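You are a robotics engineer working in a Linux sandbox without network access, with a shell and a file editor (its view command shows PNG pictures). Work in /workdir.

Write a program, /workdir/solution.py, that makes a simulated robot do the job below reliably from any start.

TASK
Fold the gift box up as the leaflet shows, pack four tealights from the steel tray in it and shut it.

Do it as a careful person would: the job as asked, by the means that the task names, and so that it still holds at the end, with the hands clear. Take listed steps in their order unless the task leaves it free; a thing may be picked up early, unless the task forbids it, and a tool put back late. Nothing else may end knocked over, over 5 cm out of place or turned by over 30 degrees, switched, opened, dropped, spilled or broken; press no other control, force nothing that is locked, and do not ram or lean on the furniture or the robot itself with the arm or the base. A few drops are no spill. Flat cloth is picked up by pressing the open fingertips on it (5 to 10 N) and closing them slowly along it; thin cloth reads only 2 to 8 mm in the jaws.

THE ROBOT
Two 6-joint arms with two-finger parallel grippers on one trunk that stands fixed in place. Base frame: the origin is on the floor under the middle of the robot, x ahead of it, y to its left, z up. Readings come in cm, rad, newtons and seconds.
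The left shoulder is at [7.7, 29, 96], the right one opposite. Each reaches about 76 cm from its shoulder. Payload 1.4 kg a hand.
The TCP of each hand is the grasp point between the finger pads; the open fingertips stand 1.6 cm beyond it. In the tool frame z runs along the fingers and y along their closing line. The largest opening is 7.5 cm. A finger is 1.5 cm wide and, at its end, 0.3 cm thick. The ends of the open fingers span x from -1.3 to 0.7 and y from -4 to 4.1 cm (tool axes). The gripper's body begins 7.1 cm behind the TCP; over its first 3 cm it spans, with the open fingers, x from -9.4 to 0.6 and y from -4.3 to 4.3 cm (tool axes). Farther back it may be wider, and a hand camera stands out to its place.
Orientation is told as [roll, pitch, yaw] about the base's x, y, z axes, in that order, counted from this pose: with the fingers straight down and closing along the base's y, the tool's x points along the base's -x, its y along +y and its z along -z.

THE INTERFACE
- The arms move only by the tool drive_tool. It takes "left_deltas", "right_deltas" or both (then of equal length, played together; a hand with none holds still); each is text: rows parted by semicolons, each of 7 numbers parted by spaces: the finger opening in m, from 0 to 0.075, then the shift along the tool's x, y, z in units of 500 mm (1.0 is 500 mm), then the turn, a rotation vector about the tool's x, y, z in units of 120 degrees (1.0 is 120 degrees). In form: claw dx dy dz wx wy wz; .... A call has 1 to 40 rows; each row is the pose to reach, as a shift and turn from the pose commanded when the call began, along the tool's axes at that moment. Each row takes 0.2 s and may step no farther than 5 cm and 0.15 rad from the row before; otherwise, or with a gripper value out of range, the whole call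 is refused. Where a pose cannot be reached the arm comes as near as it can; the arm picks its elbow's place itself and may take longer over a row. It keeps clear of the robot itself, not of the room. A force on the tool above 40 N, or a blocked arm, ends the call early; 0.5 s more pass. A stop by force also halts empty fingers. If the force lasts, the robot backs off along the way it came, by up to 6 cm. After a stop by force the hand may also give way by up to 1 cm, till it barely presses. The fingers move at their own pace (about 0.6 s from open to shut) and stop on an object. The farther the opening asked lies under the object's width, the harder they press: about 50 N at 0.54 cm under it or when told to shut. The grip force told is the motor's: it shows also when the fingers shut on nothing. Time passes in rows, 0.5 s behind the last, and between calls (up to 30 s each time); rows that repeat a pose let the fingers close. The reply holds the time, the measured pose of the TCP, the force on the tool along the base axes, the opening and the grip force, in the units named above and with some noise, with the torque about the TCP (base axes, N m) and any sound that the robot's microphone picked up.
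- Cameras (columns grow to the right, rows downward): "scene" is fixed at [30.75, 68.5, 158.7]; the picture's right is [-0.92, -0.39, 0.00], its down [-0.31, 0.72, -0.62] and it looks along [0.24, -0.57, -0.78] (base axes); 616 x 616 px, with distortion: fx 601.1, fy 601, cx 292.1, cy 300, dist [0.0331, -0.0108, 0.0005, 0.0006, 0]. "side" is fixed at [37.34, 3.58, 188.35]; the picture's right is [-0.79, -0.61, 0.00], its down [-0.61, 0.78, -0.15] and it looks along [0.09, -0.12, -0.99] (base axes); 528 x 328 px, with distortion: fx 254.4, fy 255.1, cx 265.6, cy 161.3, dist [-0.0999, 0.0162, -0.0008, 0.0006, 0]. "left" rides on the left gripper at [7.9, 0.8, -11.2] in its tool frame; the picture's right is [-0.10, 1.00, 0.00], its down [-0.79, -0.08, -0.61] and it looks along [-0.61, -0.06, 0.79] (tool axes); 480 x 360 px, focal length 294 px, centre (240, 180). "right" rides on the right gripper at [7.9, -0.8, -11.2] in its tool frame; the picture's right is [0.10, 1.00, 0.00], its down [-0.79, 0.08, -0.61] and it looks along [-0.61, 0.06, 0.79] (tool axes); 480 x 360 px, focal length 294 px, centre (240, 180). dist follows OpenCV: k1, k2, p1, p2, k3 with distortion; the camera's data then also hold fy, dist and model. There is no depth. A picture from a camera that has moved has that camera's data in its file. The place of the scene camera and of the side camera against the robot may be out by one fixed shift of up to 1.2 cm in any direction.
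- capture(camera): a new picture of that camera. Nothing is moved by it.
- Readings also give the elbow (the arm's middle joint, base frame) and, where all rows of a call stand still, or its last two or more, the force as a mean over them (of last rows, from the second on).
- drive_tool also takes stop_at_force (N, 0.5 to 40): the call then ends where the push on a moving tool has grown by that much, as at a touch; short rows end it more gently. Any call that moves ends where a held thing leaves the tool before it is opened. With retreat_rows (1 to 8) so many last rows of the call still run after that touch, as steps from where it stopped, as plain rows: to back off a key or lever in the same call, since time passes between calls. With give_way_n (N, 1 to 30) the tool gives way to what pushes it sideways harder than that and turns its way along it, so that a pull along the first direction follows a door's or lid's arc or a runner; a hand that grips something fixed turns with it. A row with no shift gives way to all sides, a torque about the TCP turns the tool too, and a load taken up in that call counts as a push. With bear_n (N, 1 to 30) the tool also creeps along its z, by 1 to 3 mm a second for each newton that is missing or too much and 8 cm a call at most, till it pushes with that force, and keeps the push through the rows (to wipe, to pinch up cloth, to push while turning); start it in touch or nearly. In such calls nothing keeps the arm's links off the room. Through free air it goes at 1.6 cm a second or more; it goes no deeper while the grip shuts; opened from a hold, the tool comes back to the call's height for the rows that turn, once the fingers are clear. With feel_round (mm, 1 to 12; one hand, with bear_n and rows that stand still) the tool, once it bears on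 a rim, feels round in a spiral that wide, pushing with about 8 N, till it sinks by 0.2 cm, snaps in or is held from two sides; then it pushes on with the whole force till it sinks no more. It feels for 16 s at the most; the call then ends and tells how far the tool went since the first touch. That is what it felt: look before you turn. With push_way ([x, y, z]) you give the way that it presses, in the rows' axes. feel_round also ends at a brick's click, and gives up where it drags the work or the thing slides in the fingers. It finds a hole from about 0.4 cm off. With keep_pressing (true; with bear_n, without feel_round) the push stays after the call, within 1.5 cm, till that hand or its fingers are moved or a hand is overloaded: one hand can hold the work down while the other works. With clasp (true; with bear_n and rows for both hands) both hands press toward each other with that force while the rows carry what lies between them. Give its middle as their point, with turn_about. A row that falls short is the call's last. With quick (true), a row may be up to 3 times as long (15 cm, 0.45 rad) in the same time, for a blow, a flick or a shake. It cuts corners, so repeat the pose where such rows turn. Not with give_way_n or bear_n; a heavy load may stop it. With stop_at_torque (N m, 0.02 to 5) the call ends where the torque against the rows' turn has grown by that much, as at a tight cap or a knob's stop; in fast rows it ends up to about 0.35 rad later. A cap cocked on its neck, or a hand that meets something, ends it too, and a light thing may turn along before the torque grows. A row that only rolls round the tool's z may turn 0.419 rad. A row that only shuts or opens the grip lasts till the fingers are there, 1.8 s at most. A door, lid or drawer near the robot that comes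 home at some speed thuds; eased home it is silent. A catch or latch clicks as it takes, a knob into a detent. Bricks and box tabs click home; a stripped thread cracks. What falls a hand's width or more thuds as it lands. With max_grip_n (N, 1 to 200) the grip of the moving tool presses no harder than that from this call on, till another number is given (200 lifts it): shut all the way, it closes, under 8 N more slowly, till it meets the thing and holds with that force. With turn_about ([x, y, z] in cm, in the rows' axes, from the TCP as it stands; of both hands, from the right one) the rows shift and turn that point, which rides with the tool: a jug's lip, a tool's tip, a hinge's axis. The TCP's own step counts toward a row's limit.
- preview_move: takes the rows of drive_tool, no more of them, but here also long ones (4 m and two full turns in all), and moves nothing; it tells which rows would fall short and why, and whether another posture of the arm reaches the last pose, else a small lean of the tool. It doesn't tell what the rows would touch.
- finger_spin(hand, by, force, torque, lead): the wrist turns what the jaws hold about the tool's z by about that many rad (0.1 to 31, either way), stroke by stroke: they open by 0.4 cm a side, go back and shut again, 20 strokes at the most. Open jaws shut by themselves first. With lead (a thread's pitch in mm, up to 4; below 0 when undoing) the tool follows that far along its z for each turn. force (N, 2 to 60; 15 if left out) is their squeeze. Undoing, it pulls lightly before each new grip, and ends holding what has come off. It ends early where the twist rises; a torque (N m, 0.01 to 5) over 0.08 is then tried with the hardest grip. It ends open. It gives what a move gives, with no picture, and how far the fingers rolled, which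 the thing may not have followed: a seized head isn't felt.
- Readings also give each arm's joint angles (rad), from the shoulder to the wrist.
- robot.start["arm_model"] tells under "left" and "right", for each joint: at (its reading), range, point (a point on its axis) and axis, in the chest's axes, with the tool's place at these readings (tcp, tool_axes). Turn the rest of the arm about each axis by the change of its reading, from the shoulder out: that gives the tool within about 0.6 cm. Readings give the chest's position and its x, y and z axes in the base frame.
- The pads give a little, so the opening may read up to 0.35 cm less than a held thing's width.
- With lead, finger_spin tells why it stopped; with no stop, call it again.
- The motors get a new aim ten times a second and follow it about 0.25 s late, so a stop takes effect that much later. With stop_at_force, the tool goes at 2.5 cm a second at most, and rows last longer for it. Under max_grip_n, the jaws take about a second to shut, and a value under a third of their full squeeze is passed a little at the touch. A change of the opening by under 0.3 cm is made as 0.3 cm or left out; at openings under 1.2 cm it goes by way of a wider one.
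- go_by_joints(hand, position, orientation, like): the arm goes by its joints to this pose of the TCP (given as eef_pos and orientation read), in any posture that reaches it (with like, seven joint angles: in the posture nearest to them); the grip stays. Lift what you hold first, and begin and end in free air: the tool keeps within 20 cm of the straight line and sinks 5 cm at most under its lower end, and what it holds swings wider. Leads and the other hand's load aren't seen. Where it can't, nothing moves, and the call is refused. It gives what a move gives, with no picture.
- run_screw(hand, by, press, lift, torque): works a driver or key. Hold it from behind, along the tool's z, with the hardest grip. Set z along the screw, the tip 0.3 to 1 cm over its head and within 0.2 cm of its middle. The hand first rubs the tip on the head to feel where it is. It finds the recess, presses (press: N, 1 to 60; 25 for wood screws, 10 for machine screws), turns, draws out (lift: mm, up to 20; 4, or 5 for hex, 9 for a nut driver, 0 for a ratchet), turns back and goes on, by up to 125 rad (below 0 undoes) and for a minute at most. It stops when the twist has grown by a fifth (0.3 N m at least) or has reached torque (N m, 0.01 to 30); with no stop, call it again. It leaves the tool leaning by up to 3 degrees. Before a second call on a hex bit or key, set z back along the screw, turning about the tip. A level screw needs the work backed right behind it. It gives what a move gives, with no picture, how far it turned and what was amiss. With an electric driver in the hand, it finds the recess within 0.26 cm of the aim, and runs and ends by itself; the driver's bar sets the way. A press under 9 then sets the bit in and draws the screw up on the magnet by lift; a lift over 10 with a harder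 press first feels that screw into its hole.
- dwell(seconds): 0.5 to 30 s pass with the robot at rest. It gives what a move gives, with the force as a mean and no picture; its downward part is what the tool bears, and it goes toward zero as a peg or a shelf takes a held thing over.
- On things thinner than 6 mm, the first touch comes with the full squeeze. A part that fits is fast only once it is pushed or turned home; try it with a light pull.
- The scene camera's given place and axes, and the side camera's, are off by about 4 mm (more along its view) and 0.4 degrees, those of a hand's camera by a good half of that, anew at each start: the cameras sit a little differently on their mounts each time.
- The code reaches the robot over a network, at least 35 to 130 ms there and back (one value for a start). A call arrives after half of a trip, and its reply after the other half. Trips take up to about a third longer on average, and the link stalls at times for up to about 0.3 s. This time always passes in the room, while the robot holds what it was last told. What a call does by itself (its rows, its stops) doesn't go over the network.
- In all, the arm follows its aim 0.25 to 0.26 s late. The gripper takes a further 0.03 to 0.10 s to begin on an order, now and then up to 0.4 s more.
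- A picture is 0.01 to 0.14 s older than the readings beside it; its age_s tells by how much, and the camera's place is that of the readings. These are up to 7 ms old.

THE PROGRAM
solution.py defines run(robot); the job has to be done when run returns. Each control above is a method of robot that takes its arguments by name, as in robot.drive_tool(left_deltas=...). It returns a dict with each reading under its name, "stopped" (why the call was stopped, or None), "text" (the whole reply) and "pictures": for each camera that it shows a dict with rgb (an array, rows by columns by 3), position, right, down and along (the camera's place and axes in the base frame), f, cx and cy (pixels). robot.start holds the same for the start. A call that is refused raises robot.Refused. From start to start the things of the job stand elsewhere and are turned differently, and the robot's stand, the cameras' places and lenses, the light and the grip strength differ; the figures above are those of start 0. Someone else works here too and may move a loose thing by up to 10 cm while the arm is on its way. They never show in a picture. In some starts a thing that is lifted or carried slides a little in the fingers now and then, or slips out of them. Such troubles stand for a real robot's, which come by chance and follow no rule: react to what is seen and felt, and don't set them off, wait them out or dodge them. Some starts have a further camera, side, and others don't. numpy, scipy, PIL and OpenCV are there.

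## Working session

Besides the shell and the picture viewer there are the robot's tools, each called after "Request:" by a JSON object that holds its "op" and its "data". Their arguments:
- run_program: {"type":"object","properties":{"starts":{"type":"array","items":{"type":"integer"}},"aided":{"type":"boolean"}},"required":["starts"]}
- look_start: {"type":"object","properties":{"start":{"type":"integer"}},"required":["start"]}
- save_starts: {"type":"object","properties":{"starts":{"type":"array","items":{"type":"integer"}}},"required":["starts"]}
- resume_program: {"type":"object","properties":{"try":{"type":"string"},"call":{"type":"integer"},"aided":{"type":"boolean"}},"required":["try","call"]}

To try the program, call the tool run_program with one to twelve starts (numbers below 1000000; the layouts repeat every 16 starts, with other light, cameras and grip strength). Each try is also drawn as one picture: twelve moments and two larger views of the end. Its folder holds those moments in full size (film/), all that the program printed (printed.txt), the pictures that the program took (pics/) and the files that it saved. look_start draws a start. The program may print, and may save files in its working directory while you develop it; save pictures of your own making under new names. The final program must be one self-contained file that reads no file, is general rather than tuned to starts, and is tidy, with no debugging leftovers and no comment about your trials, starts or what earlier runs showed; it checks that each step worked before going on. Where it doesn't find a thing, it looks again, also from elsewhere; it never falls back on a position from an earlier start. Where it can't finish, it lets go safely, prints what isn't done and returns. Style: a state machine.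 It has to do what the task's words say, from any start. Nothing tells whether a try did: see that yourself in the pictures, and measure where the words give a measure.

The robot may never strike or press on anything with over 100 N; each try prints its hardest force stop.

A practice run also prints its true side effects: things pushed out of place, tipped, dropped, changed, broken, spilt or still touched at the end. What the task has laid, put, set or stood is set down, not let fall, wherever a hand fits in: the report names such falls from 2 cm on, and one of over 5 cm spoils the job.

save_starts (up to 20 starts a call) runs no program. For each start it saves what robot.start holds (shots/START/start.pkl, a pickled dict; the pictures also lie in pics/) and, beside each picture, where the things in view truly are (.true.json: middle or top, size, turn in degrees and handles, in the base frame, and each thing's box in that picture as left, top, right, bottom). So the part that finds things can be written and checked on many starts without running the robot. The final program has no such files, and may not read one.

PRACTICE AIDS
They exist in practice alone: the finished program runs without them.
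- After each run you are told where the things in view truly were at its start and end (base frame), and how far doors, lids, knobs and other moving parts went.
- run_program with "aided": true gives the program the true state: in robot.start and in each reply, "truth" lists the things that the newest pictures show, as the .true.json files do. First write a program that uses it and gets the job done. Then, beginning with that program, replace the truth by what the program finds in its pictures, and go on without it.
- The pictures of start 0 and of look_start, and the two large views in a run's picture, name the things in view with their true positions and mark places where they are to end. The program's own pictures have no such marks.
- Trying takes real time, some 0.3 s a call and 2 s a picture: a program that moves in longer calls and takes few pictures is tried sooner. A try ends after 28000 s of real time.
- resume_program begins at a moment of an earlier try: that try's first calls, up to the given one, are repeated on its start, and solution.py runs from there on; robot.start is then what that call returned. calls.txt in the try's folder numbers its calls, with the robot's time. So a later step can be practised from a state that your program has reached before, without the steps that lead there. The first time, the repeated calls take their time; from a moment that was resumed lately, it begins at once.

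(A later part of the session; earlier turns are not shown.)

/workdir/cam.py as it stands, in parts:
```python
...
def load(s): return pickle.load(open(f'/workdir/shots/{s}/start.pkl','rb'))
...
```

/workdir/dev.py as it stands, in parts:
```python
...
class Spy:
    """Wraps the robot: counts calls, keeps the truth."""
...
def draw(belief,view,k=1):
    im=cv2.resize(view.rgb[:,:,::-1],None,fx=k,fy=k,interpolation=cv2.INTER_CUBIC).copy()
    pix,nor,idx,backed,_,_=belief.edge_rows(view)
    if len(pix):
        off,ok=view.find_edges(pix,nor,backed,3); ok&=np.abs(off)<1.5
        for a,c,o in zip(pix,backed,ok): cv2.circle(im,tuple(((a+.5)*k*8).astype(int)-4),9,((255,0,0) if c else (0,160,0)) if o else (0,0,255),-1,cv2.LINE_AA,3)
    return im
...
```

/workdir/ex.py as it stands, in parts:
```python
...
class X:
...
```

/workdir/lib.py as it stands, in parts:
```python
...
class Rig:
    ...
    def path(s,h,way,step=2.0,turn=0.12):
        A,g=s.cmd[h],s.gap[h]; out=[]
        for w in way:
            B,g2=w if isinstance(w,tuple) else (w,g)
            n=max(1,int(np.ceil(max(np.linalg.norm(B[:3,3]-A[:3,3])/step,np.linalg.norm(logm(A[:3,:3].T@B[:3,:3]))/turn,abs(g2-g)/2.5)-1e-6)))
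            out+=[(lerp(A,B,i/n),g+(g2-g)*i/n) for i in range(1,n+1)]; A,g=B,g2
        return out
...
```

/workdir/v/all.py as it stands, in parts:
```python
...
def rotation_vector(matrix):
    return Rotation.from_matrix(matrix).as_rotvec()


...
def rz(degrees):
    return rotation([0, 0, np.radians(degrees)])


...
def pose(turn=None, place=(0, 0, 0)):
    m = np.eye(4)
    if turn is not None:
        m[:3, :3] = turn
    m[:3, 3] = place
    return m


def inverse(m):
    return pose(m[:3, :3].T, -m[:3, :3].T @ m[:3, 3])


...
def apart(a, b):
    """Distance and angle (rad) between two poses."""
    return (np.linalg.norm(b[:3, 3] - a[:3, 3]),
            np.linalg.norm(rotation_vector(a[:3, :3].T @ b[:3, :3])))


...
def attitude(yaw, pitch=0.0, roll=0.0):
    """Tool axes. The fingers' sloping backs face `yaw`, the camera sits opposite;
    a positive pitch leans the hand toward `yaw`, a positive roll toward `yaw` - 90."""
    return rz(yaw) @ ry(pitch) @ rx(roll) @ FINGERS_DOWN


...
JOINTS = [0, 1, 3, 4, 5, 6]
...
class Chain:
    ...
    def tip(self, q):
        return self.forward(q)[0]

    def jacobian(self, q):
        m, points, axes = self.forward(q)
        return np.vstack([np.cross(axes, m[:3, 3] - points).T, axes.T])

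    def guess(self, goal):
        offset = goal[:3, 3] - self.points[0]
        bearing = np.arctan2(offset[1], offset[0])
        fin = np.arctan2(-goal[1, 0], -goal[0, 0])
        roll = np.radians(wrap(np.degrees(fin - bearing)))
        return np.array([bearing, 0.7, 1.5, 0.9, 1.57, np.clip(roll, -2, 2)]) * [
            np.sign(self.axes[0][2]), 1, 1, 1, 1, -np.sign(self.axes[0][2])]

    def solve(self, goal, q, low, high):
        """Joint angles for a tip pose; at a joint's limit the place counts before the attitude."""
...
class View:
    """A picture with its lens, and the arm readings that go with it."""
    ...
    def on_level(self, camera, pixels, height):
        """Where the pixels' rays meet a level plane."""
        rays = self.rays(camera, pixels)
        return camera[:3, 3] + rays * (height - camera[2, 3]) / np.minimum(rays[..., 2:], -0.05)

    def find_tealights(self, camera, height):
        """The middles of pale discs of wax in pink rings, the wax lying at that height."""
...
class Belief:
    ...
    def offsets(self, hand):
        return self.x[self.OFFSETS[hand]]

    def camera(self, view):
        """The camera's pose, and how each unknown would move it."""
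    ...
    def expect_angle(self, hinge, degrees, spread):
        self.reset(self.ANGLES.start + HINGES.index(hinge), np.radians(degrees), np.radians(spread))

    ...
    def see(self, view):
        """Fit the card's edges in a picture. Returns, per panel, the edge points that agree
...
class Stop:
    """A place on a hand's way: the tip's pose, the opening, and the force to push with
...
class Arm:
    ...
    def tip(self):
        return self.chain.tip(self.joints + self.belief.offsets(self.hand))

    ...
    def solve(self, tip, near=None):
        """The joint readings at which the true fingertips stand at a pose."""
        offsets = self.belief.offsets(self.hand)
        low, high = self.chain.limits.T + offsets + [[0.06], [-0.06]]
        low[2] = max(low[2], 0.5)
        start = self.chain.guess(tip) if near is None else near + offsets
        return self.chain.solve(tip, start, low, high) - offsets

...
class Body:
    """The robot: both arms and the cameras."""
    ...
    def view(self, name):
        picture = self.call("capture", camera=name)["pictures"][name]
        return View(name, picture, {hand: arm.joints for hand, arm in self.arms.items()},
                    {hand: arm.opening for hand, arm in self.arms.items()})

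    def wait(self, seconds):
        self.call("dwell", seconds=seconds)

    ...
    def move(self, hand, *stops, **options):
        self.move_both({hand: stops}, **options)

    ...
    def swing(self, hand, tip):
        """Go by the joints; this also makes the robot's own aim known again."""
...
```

View /workdir/v/m.png

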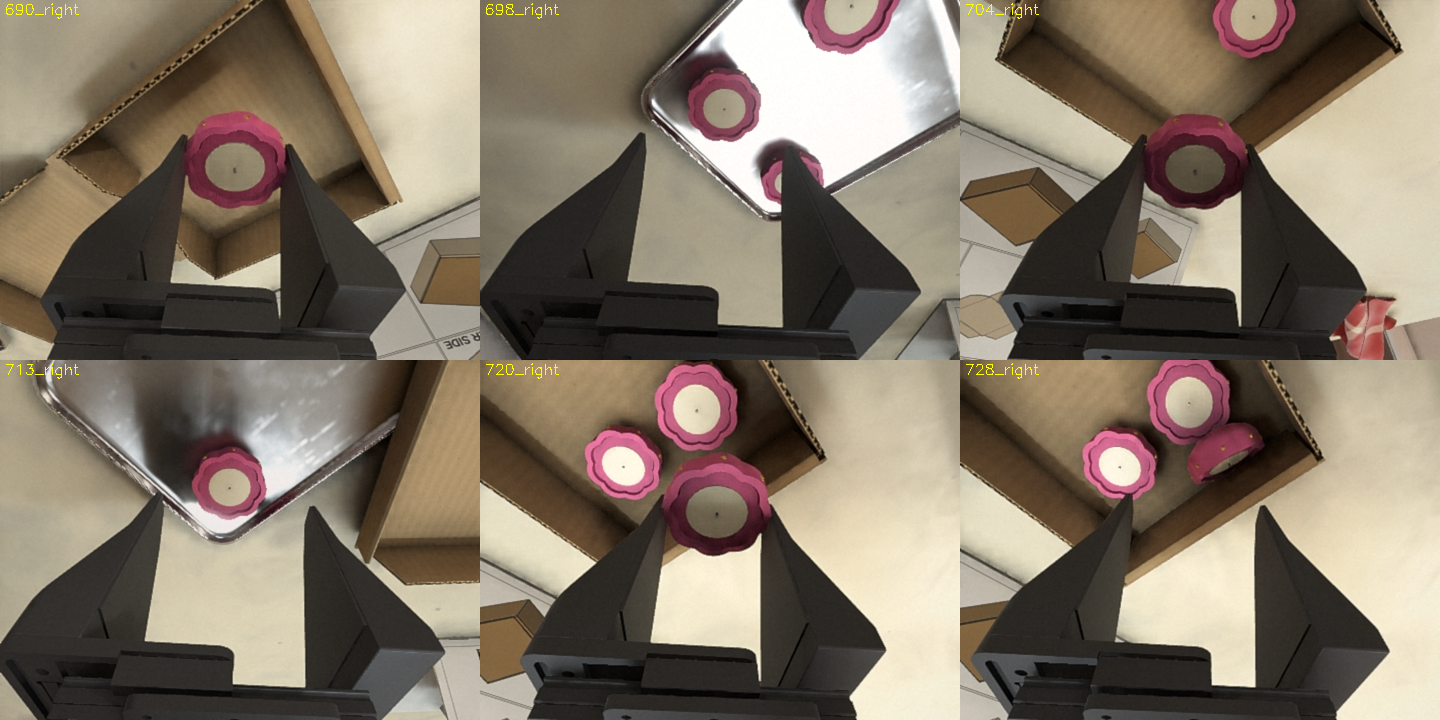

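```bash
cd /workdir; cat > t2.py <<'E'
from dev import *
import json
_,b,n,tr=pickle.load(open('runs/048_start4/lifted.pkl' if 0 else 'runs/047_start4/lifted.pkl','rb')); be=b.belief
st=pickle.load(open('shots/4/start.pkl','rb')); ch=be.chains['right']
v0=View('right',st['pictures']['right'],{},{}); q0=np.array(st['right_joint angles'])[JOINTS]; mount=inverse(ch.tip(q0))@v0.told
for k,px in (('690',[(55,160),(398,200),(216,275)]),('704',[(38,60),(440,48)]),('720',[(343,100)])):
    p=json.load(open(f'runs/048_start4/pics/{k}_right.json')); p['rgb']=cv2.imread(f'runs/048_start4/pics/{k}_right.png')[:,:,::-1].copy()
    v=View('right',p,{},{}); tip=v.told@inverse(mount); q=ch.solve(tip,ch.guess(tip),*ch.limits.T); v.joints={'right':q}
    cam=be.camera(v)[0]; print(k,'q',q,'tip',tip[:3,3],ch.tip(q+be.offsets('right'))[:3,3],apart(tip,ch.tip(q)))
    print(v.on_level(cam,np.array(px),78.95), np.round(v.find_tealights(cam,76.0),1))
E
python3 t2.py
```

```text
690 q [0.75 0.93 1.03 1.28 1.58 1.47] tip [36.15  3.91 82.44] [36.98  6.1  82.53] (np.float64(9.392407806345244e-06), np.float64(1.1123876656520448e-05))
[[32.81 -5.66 78.95]
 [48.8  12.31 78.95]
 [48.92 -4.24 78.95]] []
704 q [0.75 1.2  0.5  1.49 1.61 0.12] tip [39.68  1.24 82.73] [40.72  3.54 82.5 ] (np.float64(5.423231105651527e-06), np.float64(7.852822508516695e-06))
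[[45.75 -6.36 78.95]
 [30.87  8.22 78.95]] []
720 q [ 0.75  0.9   1.08  1.25  1.58 -0.08] tip [36.17 -2.47 82.91] [37.17 -0.31 82.52] (np.float64(2.7032123600666714e-06), np.float64(3.87165971483704e-06))
[[31.49  2.33 78.95]] [[36.3 -3.6 76. ]
 [42.7 -3.6 76. ]]
```

```bash
cd /workdir; cat >> t2.py <<'E'
    if k=='704':
        print(v.on_level(cam,np.array([(292,17),(63,55),(392,55)]),74.3))
        be.x[:3]=40.8,3.5,np.radians(-179); be.JITTER_SPREAD=[2.5]*3+[0.1]*3
        v.gaps={'right':4.8}; v.joints['left']=np.array([0.9,0.3,1.5,1,1.5,0])
        for n,a in dict(front=90,rim=80,inner=100).items(): be.expect_angle(n,a,0.5)
        be.cov[:3,:]=0; be.cov[:,:3]=0; be.cov[:3,:3]=np.diag([0.1,0.1,0.005])**2
        for rep in range(3):
            old=be.x[be.JITTER].copy(); r=be.see(v); print(r[0].sum(),r[1].sum(),be.x[be.JITTER][:3],np.degrees(be.x[be.JITTER][3:]))
        cv2.imwrite('v/m.png',draw(be,v,2.5))
E
python3 t2.py
```

```text
690 q [0.75 0.93 1.03 1.28 1.58 1.47] tip [36.15  3.91 82.44] [36.98  6.1  82.53] (np.float64(9.392407806345244e-06), np.float64(1.1123876656520448e-05))
[[32.81 -5.66 78.95]
 [48.8  12.31 78.95]
 [48.92 -4.24 78.95]] []
704 q [0.75 1.2  0.5  1.49 1.61 0.12] tip [39.68  1.24 82.73] [40.72  3.54 82.5 ] (np.float64(5.423231105651527e-06), np.float64(7.852822508516695e-06))
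[[45.75 -6.36 78.95]
 [30.87  8.22 78.95]] []
[[35.33  2.87 74.3 ]
 [47.55 -6.55 74.3 ]
 [32.2   9.37 74.3 ]]
50 73 [-2.41  0.45 -2.14] [-0.86 -6.36  0.01]
50 73 [-2.41  0.45 -2.14] [-0.86 -6.35  0.02]
50 73 [-2.4   0.45 -2.14] [-0.86 -6.33  0.02]
720 q [ 0.75  0.9   1.08  1.25  1.58 -0.08] tip [36.17 -2.47 82.91] [37.16 -0.3  82.53] (np.float64(2.7032123600666714e-06), np.float64(3.87165971483704e-06))
[[32.92  6.23 78.95]] [[38.5 -0.3 76. ]
 [45.7 -0.2 76. ]]
```

View /workdir/v/m.png

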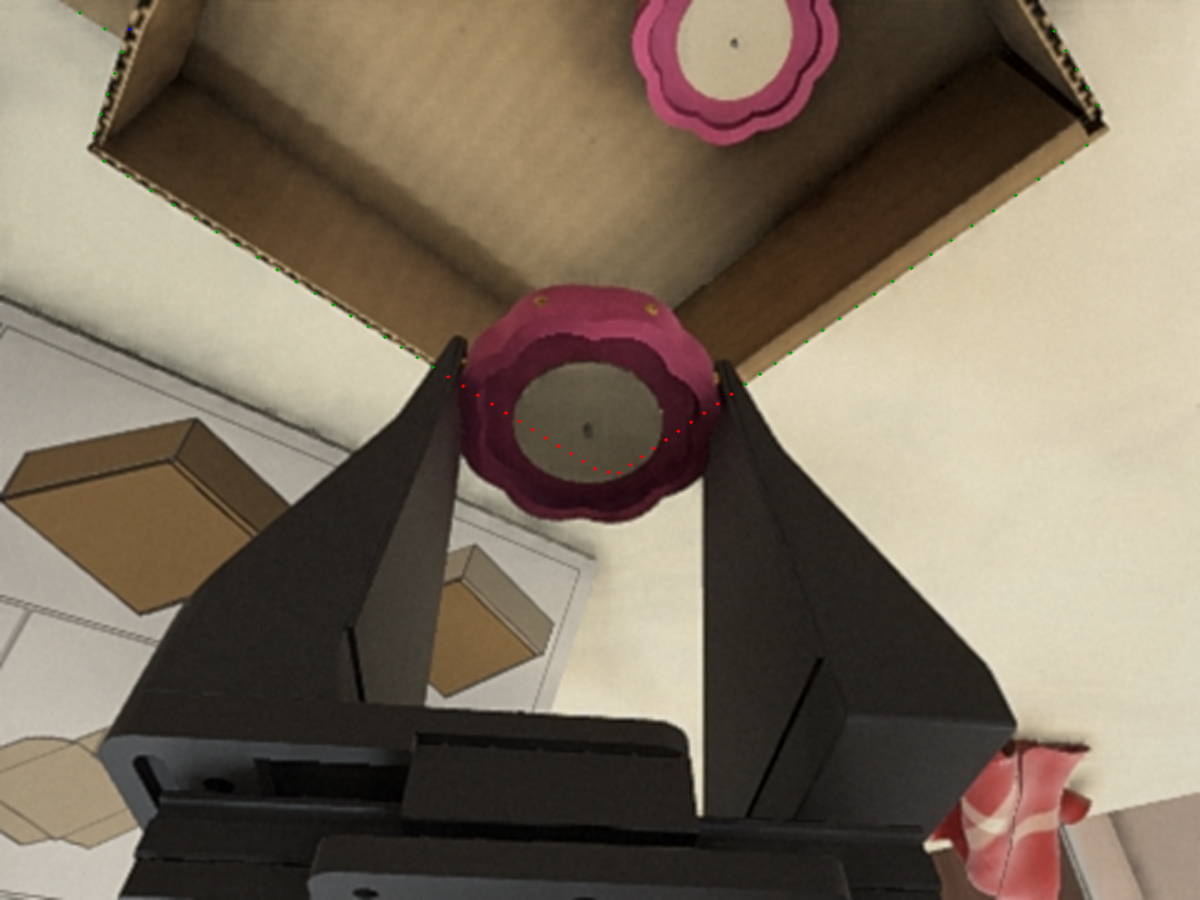

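```bash
cd /workdir; cat > solution.py <<'E'
import sys; sys.path.insert(0,'/workdir')
from ex import *
def run(robot):
    b=Body(Spy(robot)); be=b.belief; x=X(b); be.x[:4]=36,14,np.radians(-172),74; be.cov[:4,:4]=np.diag([.05,.05,.005,.03])**2
    b.swing(L,pose(attitude(0),[30,45,94])); views=[]
    a=b.arms[R]
    for r,z,yaw in ((40,86,35),(44,86,40),(48,86,45),(52,86,50),(54,86,50),(56,86,50),(60,86,50),(56,83,50),(52,83,50),(48,83,50),(44,83,50),(44,83,-30),(48,83,-30),(52,83,-30),(52,83,130),(48,83,130),(40,83,130)):
        b.move(R,Stop(pose(attitude(yaw),[6+r*cos(48),-30+r*sin(48),z]),7.5,speed=4))
        for w in (0,1):
            if w: b.wait(1)
            v=b.view(R); views.append(v); print(r,z,yaw,a.joints,a.joints-a.aim,a.tip[:3,3])
    pickle.dump((be,views),open('views.pkl','wb'))
E
```

```text
(no output)
```

Request:
{"op": "run_program", "data": {"starts": [4]}}

```text
start 4: the program ran to its end; ended at 64 s after 69 calls; force stops 0; side effects: none; picture: runs/049_start4/film.png
truly, at the start (base frame, cm): gift box middle [36.0, 14.0, 74.1], turned -172.0 degrees; tealight middle [29.7, -34.6, 75.4], turned 81.0 degrees; gift box inside top [36.0, 13.8, 74.3], turned -172.0 degrees; tealight middle [41.8, -36.0, 75.4], turned 61.0 degrees; tealight middle [35.9, -29.2, 75.4], turned 101.0 degrees; tealight middle [35.6, -41.4, 75.4], turned 41.0 degrees; steel tray middle [35.7, -35.3, 74.6], turned -139.0 degrees; gift box right lid wing middle [29.5, -9.1, 74.1], turned to 0.0 degrees (shut 90.0, open 0.0); gift box right back ear middle [27.1, 1.6, 74.1], turned to 0.0 degrees (shut 90.0, open 0.0); gift box lid middle [39.0, -7.5, 74.1], turned to 0.0 degrees (shut 90.0, open 0.0); gift box back wall middle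 [37.5, 3.0, 74.1], turned to -0.0 degrees (shut 90.0, open 0.0); gift box right side middle [25.5, 12.5, 74.1], turned to 0.0 degrees (shut 90.0, open 0.0); gift box lid flap middle [40.4, -17.5, 74.1], turned to 0.0 degrees (shut 90.0, open 0.0); gift box left lid wing middle [48.5, -6.5, 74.1], turned to 0.0 degrees (shut 90.0, open 0.0); gift box left back ear middle [47.9, 4.5, 74.1], turned to 0.0 degrees (shut 90.0, open 0.0); gift box right front ear middle [24.0, 23.6, 74.1], turned to -0.0 degrees (shut 90.0, open 0.0)
truly, at the end (base frame, cm): gift box middle [36.0, 14.0, 74.1], turned -172.0 degrees; tealight middle [29.7, -34.6, 75.4], turned 81.0 degrees; gift box inside top [36.0, 13.8, 74.3], turned -172.0 degrees; tealight middle [41.8, -36.0, 75.4], turned 61.0 degrees; tealight middle [35.9, -29.2, 75.4], turned 101.0 degrees; tealight middle [35.6, -41.4, 75.4], turned 41.0 degrees; gift box right back ear middle [27.1, 1.6, 74.1], turned to 0.0 degrees (shut 90.0, open 0.0); gift box back wall middle [37.5, 3.0, 74.1], turned to -0.0 degrees (shut 90.0, open 0.0); gift box right lid wing middle [29.5, -9.1, 74.1], turned to 0.0 degrees (shut 90.0, open 0.0); gift box lid middle [39.0, -7.5, 74.1], turned to 0.0 degrees (shut 90.0, open 0.0); gift box right side middle [25.5, 12.5, 74.1], turned to 0.0 degrees (shut 90.0, open 0.0); gift box left back ear middle [47.9, 4.5, 74.1], turned to 0.0 degrees (shut 90.0, open 0.0); gift box left lid wing middle [48.5, -6.5, 74.1], turned to 0.0 degrees (shut 90.0, open 0.0); gift box lid flap middle [40.4, -17.5, 74.1], turned to 0.0 degrees (shut 90.0, open 0.0); gift box left side middle [46.4, 15.4, 74.1], turned to 0.0 degrees (shut 90.0, open 0.0); gift box right front ear middle [24.0, 23.6,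 74.1], turned to -0.0 degrees (shut 90.0, open 0.0)
truly, parts that move: gift box right lid wing turns from 90 (shut) to 0 (open) degrees: 0 at the start, 0 to 0 on the way, 0 at the end; gift box right back ear turns from 90 (shut) to 0 (open) degrees: 0 at the start, 0 to 0 on the way, 0 at the end; gift box lid turns from 90 (shut) to 0 (open) degrees: 0 at the start, 0 to 0 on the way, 0 at the end; gift box back wall turns from 90 (shut) to 0 (open) degrees: -0 at the start, -0 to -0 on the way, -0 at the end; gift box right side turns from 90 (shut) to 0 (open) degrees: 0 at the start, 0 to 0 on the way, 0 at the end; gift box lid flap turns from 90 (shut) to 0 (open) degrees: 0 at the start, 0 to 0 on the way, 0 at the end; gift box left lid wing turns from 90 (shut) to 0 (open) degrees: 0 at the start, 0 to 0 on the way, 0 at the end; gift box left back ear turns from 90 (shut) to 0 (open) degrees: 0 at the start, 0 to 0 on the way, 0 at the end
```

```bash
cd /workdir; D=$(ls -d runs/*|tail -1); echo $D; cut -c1-200 $D/log.txt | awk 'NR%2==0'; cat > t2.py <<'E'
from dev import *
import copy
be,views=pickle.load(open(sorted(glob.glob('runs/*/views.pkl'))[-1],'rb'))
be.x[be.OFFSETS['right']]=np.radians([1.7,-3,4.7,-6.8,-.6,1]); be.cov[24:,24:]*=1e-4
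for v in views:
    e=copy.deepcopy(be); e.JITTER_SPREAD=[1.5]*3+[0.06]*3; r=e.see(v); j=e.x[e.JITTER]
    q=v.joints['right']; ch=e.chains['right']; T=ch.tip(q+e.offsets('right')); J=ch.jacobian(q+e.offsets('right'))
    print(q,r[0].sum(),r[1].sum(),j[:3],np.degrees(j[3:]),np.degrees(np.linalg.solve(J,np.r_[T[:3,:3]@j[:3],T[:3,:3]@j[3:]])).round(1))
E
python3 t2.py
```

```text
runs/049_start4
40 86 35 [0.82 0.73 1.24 1.18 1.56 0.21] [ 0.    0.01 -0.02  0.02 -0.01  0.  ] [32.45 -0.21 85.94]
44 86 40 [0.82 0.94 0.86 1.34 1.56 0.13] [-0.    0.01 -0.03  0.02 -0.01 -0.  ] [35.5   2.86 86.32]
48 86 45 [0.83 1.21 0.42 1.54 1.57 0.06] [-0.    0.08 -0.08  0.07 -0.   -0.  ] [37.05  4.37 84.51]
52 86 50 [ 0.78  1.09  0.51  1.46  1.26 -0.68] [-0.   -0.02  0.01 -0.01 -0.   -0.  ] [38.76  6.05 87.51]
54 86 50 [ 0.84  1.16  0.48  1.22  1.57 -0.03] [-0.    0.03 -0.02  0.   -0.    0.  ] [42.12 10.19 85.27]
56 86 50 [ 0.84  1.15  0.51  1.13  1.56 -0.03] [-0.    0.01  0.01 -0.01 -0.01  0.  ] [43.18 11.46 84.98]
60 86 50 [ 0.84  1.17  0.48  0.99  1.56 -0.03] [ 0.    0.01 -0.02  0.01 -0.01  0.01] [45.85 14.61 86.03]
56 83 50 [ 0.84  1.22  0.46  1.14  1.57 -0.03] [-0.    0.02 -0.04  0.03 -0.    0.  ] [43.2  11.38 82.79]
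52 83 50 [ 0.84  1.18  0.55  1.26  1.57 -0.04] [-0.   -0.01  0.05 -0.01 -0.   -0.  ] [40.23  8.06 82.35]
48 83 50 [ 0.84  1.19  0.5   1.42  1.57 -0.04] [-0.   -0.    0.    0.    0.   -0.01] [38.1   5.49 83.06]
44 83 50 [ 0.84  0.89  1.02  1.18  1.57 -0.04] [-0.   -0.05  0.04 -0.04  0.   -0.01] [35.99  2.99 84.11]
44 83 -30 [0.74 0.79 1.28 1.08 1.57 1.27] [-0.    0.01  0.01 -0.01  0.    0.  ] [35.37  2.57 82.38]
48 83 -30 [0.75 0.97 0.88 1.26 1.57 1.28] [ 0.   -0.01 -0.03  0.01  0.    0.  ] [38.63  6.11 84.02]
52 83 -30 [0.78 1.24 0.48 1.51 1.64 1.56] [-0.    0.05 -0.02  0.04 -0.01  0.  ] [39.13  7.15 81.24]
52 83 130 [ 0.92  1.19  0.5   1.42  1.58 -1.36] [-0.   -0.01 -0.    0.01  0.   -0.  ] [40.88  8.35 83.52]
48 83 130 [ 0.92  0.91  0.99  1.18  1.57 -1.34] [-0.   -0.05  0.05 -0.05  0.    0.  ] [38.67  5.96 84.22]
40 83 130 [ 0.94  0.62  1.57  0.96  1.57 -1.32] [-0.01  0.    0.01 -0.01  0.    0.  ] [32.95 -0.52 82.7 ]
[0.82 0.73 1.24 1.17 1.56 0.2 ] 114 169 [0.03 0.32 0.57] [-0.33 -0.67  0.17] [ 0.3 -0.3  1.8 -2.2 -0.1  0.5]
[0.82 0.73 1.24 1.18 1.56 0.21] 116 171 [0.04 0.29 0.57] [-0.3  -0.53  0.2 ] [ 0.3 -0.2  1.6 -2.  -0.1  0.5]
[0.82 0.93 0.87 1.33 1.56 0.13] 113 150 [0.5  0.07 0.75] [-0.2  -0.65  0.41] [ 0.1 -2.3  6.  -4.3 -0.1  0.5]
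[0.82 0.94 0.86 1.34 1.56 0.13] 117 152 [0.51 0.08 0.78] [-0.18 -0.58  0.39] [ 0.1 -2.3  6.  -4.3 -0.1  0.5]
[0.83 1.14 0.47 1.47 1.57 0.07] 106 124 [-0.88  0.28 -0.59] [-0.07 -3.8   0.59] [ 0.3 -5.5  9.  -7.3  0.3  0.9]
[0.83 1.21 0.42 1.54 1.57 0.06] 104 133 [ 0.16  0.07 -0.15] [-0.35 -3.72  0.31] [  0.  -15.   28.7 -17.5  -0.1   0.4]
[ 0.78  1.1   0.5   1.47  1.28 -0.65] 117 139 [1.33 1.05 0.84] [ 0.79 -0.52 -0.02] [  0.4 -13.6  28.6 -16.    0.4   0.7]
[ 0.78  1.09  0.51  1.46  1.26 -0.68] 122 139 [1.35 1.13 0.86] [ 0.68 -0.5  -0.27] [  0.4 -13.7  28.7 -16.    0.3   0.4]
[ 0.84  1.16  0.47  1.24  1.56 -0.05] 83 84 [ 0.93 -0.11  0.28] [ 0.22 -1.55 -0.54] [ -0.1 -11.1  23.4 -13.8   0.1  -0.5]
[ 0.84  1.16  0.48  1.22  1.57 -0.03] 79 85 [1.57 0.02 0.74] [ 0.56  0.02 -0.1 ] [  0.2  -9.4  21.3 -11.8   0.6   0.1]
[ 0.84  1.16  0.49  1.14  1.56 -0.03] 77 79 [ 2.   -0.01  0.62] [ 0.77  0.81 -0.1 ] [  0.2  -9.   20.6 -10.7   0.9   0.1]
[ 0.84  1.15  0.51  1.13  1.56 -0.03] 77 79 [ 1.65 -0.05  0.44] [ 0.74  0.26 -0.12] [ 0.2 -8.2 18.4 -9.9  0.8  0.1]
[ 0.84  1.16  0.48  0.99  1.56 -0.03] 54 54 [ 1.65 -0.04  0.11] [ 1.21  0.81 -0.35] [ 0.4 -7.3 16.2 -8.1  1.4 -0. ]
[ 0.84  1.17  0.48  0.99  1.56 -0.03] 54 54 [ 1.67 -0.05  0.15] [ 1.16  0.74 -0.37] [ 0.4 -7.6 16.9 -8.6  1.4 -0.1]
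[ 0.84  1.21  0.5   1.13  1.57 -0.03] 77 82 [ 0.99 -0.14 -0.14] [ 0.51 -1.29  0.01] [ -0.  -10.2  21.  -12.    0.5   0. ]
[ 0.84  1.22  0.46  1.14  1.57 -0.03] 75 82 [ 1.85 -0.07  0.42] [0.57 0.19 0.03] [  0.1 -11.2  24.6 -13.2   0.6   0.1]
[ 0.84  1.18  0.52  1.25  1.57 -0.04] 82 105 [2.14 0.09 0.94] [0.73 0.6  0.17] [  0.3 -10.   22.8 -12.2   0.8   0.5]
[ 0.84  1.18  0.55  1.26  1.57 -0.04] 82 106 [1.73 0.11 0.67] [ 0.75 -0.01  0.19] [  0.3  -9.   20.  -11.    0.8   0.5]
[ 0.84  1.2   0.49  1.42  1.57 -0.04] 92 125 [1.62 0.14 0.96] [ 0.23 -0.54  0.14] [  0.2 -12.3  26.7 -15.    0.2   0.3]
[ 0.84  1.19  0.5   1.42  1.57 -0.04] 93 126 [1.55 0.15 0.99] [ 0.2  -0.48  0.12] [  0.2 -11.2  24.5 -13.8   0.2   0.3]
[ 0.84  0.95  0.99  1.25  1.57 -0.04] 97 184 [3.94 0.24 2.43] [0.12 3.4  0.29] [ 0.3 -5.4 16.3 -7.5  0.2  0.5]
[ 0.84  0.89  1.02  1.18  1.57 -0.04] 119 164 [0.68 0.2  0.81] [ 0.28 -0.09  0.22] [ 0.3 -1.4  4.5 -3.2  0.3  0.5]
[0.74 0.8  1.27 1.08 1.57 1.25] 84 132 [-0.11 -0.25  0.63] [-0.3  -0.55 -0.29] [-0.  -0.4  2.1 -2.2  0.4 -0.3]
[0.74 0.79 1.28 1.08 1.57 1.27] 84 133 [-0.09 -0.27  0.61] [-0.4  -0.53 -0.18] [-0.  -0.5  2.4 -2.4  0.4 -0.2]
[0.75 0.97 0.9  1.22 1.57 1.28] 74 105 [-0.47 -0.24  0.41] [-1.67 -1.07  0.22] [-0.4 -2.8  6.1 -5.2  0.5 -0.2]
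[0.75 0.97 0.88 1.26 1.57 1.28] 71 108 [-0.4  -0.71  0.77] [-0.55 -0.5   0.21] [-0.5 -2.4  6.3 -4.6  0.3 -0.3]
[0.78 1.19 0.49 1.47 1.64 1.54] 66 99 [-0.87  0.99 -0.74] [-4.14 -0.49  0.59] [-0.7 -5.9  9.9 -8.2  0.4 -0.4]
[0.78 1.24 0.48 1.51 1.64 1.56] 80 121 [-0.44 -1.92  1.18] [-0.25  0.    0.11] [ -0.5 -14.5  31.2 -17.   -0.   -0.5]
[ 0.92  1.19  0.49  1.41  1.58 -1.34] 100 144 [0.37 2.01 1.  ] [0.26 0.31 0.45] [  0.3 -13.6  29.6 -16.1   0.4   0.7]
[ 0.92  1.19  0.5   1.42  1.58 -1.36] 102 144 [0.3  1.97 1.02] [0.18 0.31 0.28] [  0.3 -12.8  28.  -15.2   0.4   0.6]
[ 0.92  0.98  0.96  1.26  1.57 -1.34] 52 169 [ 2.12  3.25 -0.93] [0.78 2.47 1.61] [ -0.6 -11.2  19.2  -8.2   2.6   1. ]
[ 0.92  0.91  0.99  1.18  1.57 -1.34] 118 152 [-0.01  1.05  0.96] [-0.31  0.41  0.14] [ 0.5 -1.6  5.3 -3.4  0.4  0.6]
[ 0.94  0.62  1.57  0.99  1.57 -1.33] 83 115 [-0.46  0.17  0.35] [-0.73  0.48 -0.06] [ 0.8  1.  -0.7  0.5  0.3  0.8]
[ 0.94  0.62  1.57  0.96  1.57 -1.32] 82 116 [-0.48  0.03  0.31] [-0.51  0.53 -0.1 ] [ 0.8  1.1 -1.   0.5  0.4  0.7]
```

```bash
cd /workdir; cat > t2.py <<'E'
from dev import *
import copy, json
D='runs/049_start4'
be,views=pickle.load(open(D+'/views.pkl','rb')); ch=be.chains['right']
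ages=[json.load(open(f))['age_s'] for f in sorted(glob.glob(D+'/pics/*_right.json'))][-len(views):]
be.x[be.OFFSETS['right']]=np.radians([1.7,-3,4.7,-6.8,-.6,1]); be.cov[24:,24:]*=1e-4
m0=inverse(ch.tip(views[0].joints['right']))@views[0].told; out=[]
for v,age in zip(views,ages):
    e=copy.deepcopy(be); e.JITTER_SPREAD=[1.5]*3+[0.06]*3; r=e.see(v); cam=e.camera(v)[0]
    q=v.joints['right']; tt=v.told@inverse(m0); true=cam@inverse(m0); f=ch.tip(q)
    d=rz(-48)@(true-tt)[:3,3]; w=np.degrees(rz(-48)@rotation_vector(true[:3,:3]@tt[:3,:3].T))
    print(q[1:4],'age',age,'fk-told',np.round(apart(f,tt),3),'true-told',d,w); out.append((q,tt,true))
pickle.dump(out,open('v/cal2.pkl','wb'))
E
python3 t2.py; sed -n 1,30p runs/049_start4/calls.txt | tr '\n' ';'
```

```text
[0.73 1.24 1.17] age 0.029 fk-told [0. 0.] true-told [ 1.19  1.79 -0.66] [ 0.8  -5.82  0.55]
[0.73 1.24 1.18] age 0.055 fk-told [0.25 0.01] true-told [ 1.16  1.76 -0.68] [ 0.79 -5.67  0.51]
[0.93 0.87 1.33] age 0.024 fk-told [0.17 0.  ] true-told [ 1.03  1.76 -0.69] [ 0.8  -5.75  0.33]
[0.94 0.86 1.34] age 0.04 fk-told [0.21 0.01] true-told [ 1.01  1.76 -0.73] [ 0.77 -5.68  0.34]
[1.14 0.47 1.47] age 0.043 fk-told [0.33 0.02] true-told [2.66 1.94 1.04] [ 0.6  -8.89  0.13]
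[1.21 0.42 1.54] age 0.025 fk-told [0.23 0.01] true-told [1.71 1.76 0.36] [ 0.8  -8.82  0.38]
[1.1  0.5  1.47] age 0.038 fk-told [0.35 0.02] true-told [ 0.19  2.   -0.54] [ 0.15 -5.68  0.55]
[1.09 0.51 1.46] age 0.03 fk-told [0.26 0.01] true-told [ 0.11  2.01 -0.57] [ 0.22 -5.67  0.8 ]
[1.16 0.47 1.24] age 0.042 fk-told [0.59 0.03] true-told [1.01 1.77 0.33] [ 0.7  -6.64  1.37]
[1.16 0.48 1.22] age 0.034 fk-told [0.21 0.01] true-told [ 0.59  1.91 -0.36] [ 0.42 -5.08  0.86]
[1.16 0.49 1.14] age 0.037 fk-told [0.28 0.01] true-told [ 0.2   1.91 -0.36] [ 0.25 -4.29  0.81]
[1.15 0.51 1.13] age 0.053 fk-told [0.22 0.01] true-told [ 0.41  1.88 -0.06] [ 0.29 -4.84  0.83]
[1.16 0.48 0.99] age 0.022 fk-told [0.38 0.01] true-told [0.32 2.   0.38] [-0.13 -4.31  0.82]
[1.17 0.48 0.99] age 0.048 fk-told [0.27 0.01] true-told [0.33 2.   0.34] [-0.08 -4.37  0.87]
[1.21 0.5  1.13] age 0.051 fk-told [0.1 0. ] true-told [0.83 1.78 0.7 ] [ 0.57 -6.38  0.78]
[1.22 0.46 1.14] age 0.043 fk-told [0.24 0.01] true-told [ 0.28  1.84 -0.12] [ 0.48 -4.9   0.74]
[1.18 0.52 1.25] age 0.046 fk-told [0.09 0.  ] true-told [-0.02  1.87 -0.83] [ 0.2  -4.51  0.53]
[1.18 0.55 1.26] age 0.038 fk-told [0.2  0.01] true-told [ 0.25  1.89 -0.46] [ 0.18 -5.12  0.5 ]
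[1.2  0.49 1.42] age 0.041 fk-told [0.06 0.  ] true-told [ 0.34  1.83 -0.83] [ 0.58 -5.64  0.59]
[1.19 0.5  1.42] age 0.044 fk-told [0.23 0.01] true-told [ 0.37  1.82 -0.85] [ 0.59 -5.57  0.61]
[0.95 0.99 1.25] age 0.047 fk-told [0.88 0.04] true-told [-2.55  1.64 -2.59] [ 0.39 -1.69  0.42]
[0.89 1.02 1.18] age 0.039 fk-told [0.27 0.01] true-told [ 0.74  1.81 -0.73] [ 0.51 -5.19  0.51]
[0.8  1.27 1.08] age 0.041 fk-told [0.26 0.01] true-told [ 0.99  1.27 -0.4 ] [-0.26 -5.55  0.99]
[0.79 1.28 1.08] age 0.033 fk-told [0.26 0.01] true-told [ 0.96  1.29 -0.38] [-0.22 -5.63  0.89]
[0.97 0.9  1.22] age 0.036 fk-told [0.38 0.01] true-told [1.4  1.06 0.06] [-0.37 -6.99  0.48]
[0.97 0.88 1.26] age 0.029 fk-told [0.26 0.01] true-told [ 0.99  1.03 -0.36] [-0.06 -5.78  0.5 ]
[1.19 0.49 1.47] age 0.031 fk-told [0.59 0.03] true-told [2.86 0.83 1.47] [-0.14 -9.34  0.36]
[1.24 0.48 1.51] age 0.047 fk-told [0.31 0.01] true-told [-0.01  1.18 -0.7 ] [ 0.32 -5.44  0.58]
[1.19 0.49 1.41] age 0.044 fk-told [0.53 0.02] true-told [-0.15  1.88 -0.68] [ 0.87 -5.22  0.28]
[1.19 0.5  1.42] age 0.037 fk-told [0.32 0.01] true-told [-0.15  1.9  -0.68] [ 0.86 -5.15  0.44]
[0.98 0.96 1.26] age 0.039 fk-told [0.99 0.04] true-told [-2.31  0.06  1.08] [-1.47 -5.44 -0.89]
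[0.91 0.99 1.18] age 0.042 fk-told [0.4  0.01] true-told [ 0.31  1.98 -0.68] [ 0.85 -4.64  0.59]
[0.62 1.57 0.99] age 0.045 fk-told [0.76 0.03] true-told [ 0.64  1.96 -0.34] [ 0.81 -4.2   0.76]
[0.62 1.57 0.96] age 0.037 fk-told [0.34 0.01] true-told [ 0.79  1.98 -0.25] [ 0.78 -4.41  0.82]
1 1.7 s go_by_joints;2 4.4 s drive_tool;3 4.5 s capture;4 6.1 s dwell;5 6.2 s capture;6 7.3 s drive_tool;7 7.4 s capture;8 9.1 s dwell;9 9.2 s capture;10 10.0 s drive_tool;11 10.1 s capture;12 11.8 s dwell;13 11.9 s capture;14 13.8 s drive_tool;15 13.9 s capture;16 15.5 s dwell;17 15.6 s capture;18 18.5 s drive_tool;19 18.6 s capture;20 20.2 s dwell;21 20.4 s capture;22 21.6 s drive_tool;23 21.7 s capture;24 23.4 s dwell;25 23.5 s capture;26 24.8 s drive_tool;27 25.0 s capture;28 26.6 s dwell;29 26.7 s capture;30 28.2 s drive_tool;
```

```bash
cd /workdir; cat > solution.py <<'E'
import sys; sys.path.insert(0,'/workdir')
from ex import *
def run(robot):
    b=Body(Spy(robot)); be=b.belief; x=X(b); be.x[:4]=36,14,np.radians(-172),74; be.cov[:4,:4]=np.diag([.05,.05,.005,.03])**2
    b.swing(L,pose(attitude(0),[30,45,94])); views=[]
    a=b.arms[R]
    for r,z,yaw in ((44,86,40),(48,86,45),(44,83,50),(36,86,0)):
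        b.move(R,Stop(pose(attitude(yaw),[6+r*cos(48),-30+r*sin(48),z]),7.5,speed=4)); print('aim',a.aim,b.robot.last['t'],a.joints)
        for w in range(9):
            if w>5: b.wait(0.5)
            v=b.view(R); views.append(v); print(b.robot.last['t'],a.joints,a.tip[:3,3])
    print(robot.capture(camera='right').keys())
    pickle.dump((be,views),open('views.pkl','wb'))
E
sed -i "s#D='runs/049_start4'#D=sorted(glob.glob('runs/*'))[-1]#; s/_right.json'))\]\[-len(views):\]/_right.json'))][-len(views)-1:-1]/" t2.py
```

```text
(no output)
```

Request:
{"op": "run_program", "data": {"starts": [4]}}

```text
start 4: the program crashed; ended at 16 s after 28 calls; force stops 0; side effects: none; picture: runs/050_start4/film.png
truly, at the start (base frame, cm): gift box middle [36.0, 14.0, 74.1], turned -172.0 degrees; tealight middle [29.7, -34.6, 75.4], turned 81.0 degrees; gift box inside top [36.0, 13.8, 74.3], turned -172.0 degrees; tealight middle [41.8, -36.0, 75.4], turned 61.0 degrees; tealight middle [35.9, -29.2, 75.4], turned 101.0 degrees; tealight middle [35.6, -41.4, 75.4], turned 41.0 degrees; steel tray middle [35.7, -35.3, 74.6], turned -139.0 degrees; gift box right lid wing middle [29.5, -9.1, 74.1], turned to 0.0 degrees (shut 90.0, open 0.0); gift box right back ear middle [27.1, 1.6, 74.1], turned to 0.0 degrees (shut 90.0, open 0.0); gift box lid middle [39.0, -7.5, 74.1], turned to 0.0 degrees (shut 90.0, open 0.0); gift box back wall middle [37.5, 3.0, 74.1], turned to -0.0 degrees (shut 90.0, open 0.0); gift box right side middle [25.5, 12.5, 74.1], turned to 0.0 degrees (shut 90.0, open 0.0); gift box lid flap middle [40.4, -17.5, 74.1], turned to 0.0 degrees (shut 90.0, open 0.0); gift box left lid wing middle [48.5, -6.5, 74.1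], turned to 0.0 degrees (shut 90.0, open 0.0); gift box left back ear middle [47.9, 4.5, 74.1], turned to 0.0 degrees (shut 90.0, open 0.0); gift box right front ear middle [24.0, 23.6, 74.1], turned to -0.0 degrees (shut 90.0, open 0.0)
truly, at the end (base frame, cm): gift box middle [36.0, 14.0, 74.1], turned -172.0 degrees; tealight middle [29.7, -34.6, 75.4], turned 81.0 degrees; gift box inside top [36.0, 13.8, 74.3], turned -172.0 degrees; tealight middle [41.8, -36.0, 75.4], turned 61.0 degrees; tealight middle [35.9, -29.2, 75.4], turned 101.0 degrees; tealight middle [35.6, -41.4, 75.4], turned 41.0 degrees; gift box right back ear middle [27.1, 1.6, 74.1], turned to 0.0 degrees (shut 90.0, open 0.0); gift box back wall middle [37.5, 3.0, 74.1], turned to -0.0 degrees (shut 90.0, open 0.0); gift box right lid wing middle [29.5, -9.1, 74.1], turned to 0.0 degrees (shut 90.0, open 0.0); gift box lid middle [39.0, -7.5, 74.1], turned to 0.0 degrees (shut 90.0, open 0.0); gift box right side middle [25.5, 12.5, 74.1], turned to 0.0 degrees (shut 90.0, open 0.0); gift box left back ear middle [47.9, 4.5, 74.1], turned to 0.0 degrees (shut 90.0, open 0.0); gift box left lid wing middle [48.5, -6.5, 74.1], turned to 0.0 degrees (shut 90.0, open 0.0); gift box lid flap middle [40.4, -17.5, 74.1], turned to 0.0 degrees (shut 90.0, open 0.0); gift box left side middle [46.4, 15.4, 74.1], turned to 0.0 degrees (shut 90.0, open 0.0); gift box right front ear middle [24.0, 23.6, 74.1], turned to -0.0 degrees (shut 90.0, open 0.0)
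truly, parts that move: gift box right lid wing turns from 90 (shut) to 0 (open) degrees: 0 at the start, 0 to 0 on the way, 0 at the end; gift box right back ear turns from 90 (shut) to 0 (open) degrees: 0 at the start, 0 to 0 on the way, 0 at the end; gift box lid turns from 90 (shut) to 0 (open) degrees: 0 at the start, 0 to 0 on the way, 0 at the end; gift box back wall turns from 90 (shut) to 0 (open) degrees: -0 at the start, -0 to -0 on the way, -0 at the end; gift box right side turns from 90 (shut) to 0 (open) degrees: 0 at the start, 0 to 0 on the way, 0 at the end; gift box lid flap turns from 90 (shut) to 0 (open) degrees: 0 at the start, 0 to 0 on the way, 0 at the end; gift box left lid wing turns from 90 (shut) to 0 (open) degrees: 0 at the start, 0 to 0 on the way, 0 at the end; gift box left back ear turns from 90 (shut) to 0 (open) degrees: 0 at the start, 0 to 0 on the way, 0 at the end
Traceback (most recent call last):
  File "solution.py", line 8, in run
    b.move(R,Stop(pose(attitude(yaw),[6+r*cos(48),-30+r*sin(48),z]),7.5,speed=4)); print('aim',a.aim,b.robot.last['t'],a.joints)
    ~~~~~~^^^^^^^^^^^^^^^^^^^^^^^^^^^^^^^^^^^^^^^^^^^^^^^^^^^^^^^^^^^^^^^^^^^^^^^
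  File "/workdir/v/all.py", line 768, in move
    self.move_both({hand: stops}, **options)
    ~~~~~~~~~~~~~~^^^^^^^^^^^^^^^^^^^^^^^^^^
  File "/workdir/v/all.py", line 771, in move_both
    self.play({hand: self.arms[hand].commands(self.arms[hand].steps(stops))
    ~~~~~~~~~^^^^^^^^^^^^^^^^^^^^^^^^^^^^^^^^^^^^^^^^^^^^^^^^^^^^^^^^^^^^^^
  File "/workdir/v/all.py", line 764, in play
    raise Stopped(stop)
dev.Stopped: stopped in row 2 (right hand): the arm was blocked; the commanded pose is now the measured one
```

```bash
cd /workdir; D=$(ls -d runs/*|tail -1); cut -c1-200 $D/log.txt ; python3 t2.py
```

```text
aim [0.83 0.93 0.89 1.32 1.57 0.13] 4.4 [0.83 0.93 0.87 1.31 1.56 0.12]
4.4 [0.83 0.93 0.87 1.31 1.56 0.12] [35.78  3.4  86.22]
4.4 [0.83 0.93 0.87 1.31 1.56 0.12] [35.78  3.4  86.22]
4.4 [0.83 0.93 0.87 1.31 1.56 0.12] [35.78  3.4  86.22]
4.4 [0.83 0.93 0.87 1.31 1.56 0.12] [35.78  3.4  86.22]
4.4 [0.83 0.93 0.87 1.31 1.56 0.12] [35.78  3.4  86.22]
4.4 [0.83 0.93 0.87 1.31 1.56 0.12] [35.78  3.4  86.22]
6.4 [0.83 0.93 0.86 1.33 1.56 0.12] [35.49  3.21 86.46]
7.7 [0.83 0.93 0.86 1.33 1.56 0.12] [35.49  3.21 86.46]
8.9 [0.83 0.93 0.86 1.33 1.56 0.12] [35.49  3.21 86.46]
aim [0.83 1.13 0.5  1.48 1.57 0.06] 10.1 [0.83 1.16 0.44 1.51 1.57 0.07]
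10.1 [0.83 1.16 0.44 1.51 1.57 0.07] [37.51  5.13 85.93]
10.1 [0.83 1.16 0.44 1.51 1.57 0.07] [37.51  5.13 85.93]
10.1 [0.83 1.16 0.44 1.51 1.57 0.07] [37.51  5.13 85.93]
10.1 [0.83 1.16 0.44 1.51 1.57 0.07] [37.51  5.13 85.93]
10.1 [0.83 1.16 0.44 1.51 1.57 0.07] [37.51  5.13 85.93]
10.1 [0.83 1.16 0.44 1.51 1.57 0.07] [37.51  5.13 85.93]
12.1 [0.83 1.22 0.4  1.55 1.57 0.06] [37.07  4.53 84.61]
13.3 [0.83 1.22 0.41 1.55 1.57 0.06] [36.97  4.43 84.47]
14.6 [0.83 1.22 0.41 1.55 1.57 0.06] [36.97  4.43 84.47]
   [28] !! ['stopped in row 2 (right hand): the arm was blocked; the commanded pose is now the measured one']Traceback (most recent call last):
  File "/workdir/t2.py", line 4, in <module>
    be,views=pickle.load(open(D+'/views.pkl','rb')); ch=be.chains['right']
                         ~~~~^^^^^^^^^^^^^^^^^^^^^
FileNotFoundError: [Errno 2] No such file or directory: 'runs/050_start4/views.pkl'
```

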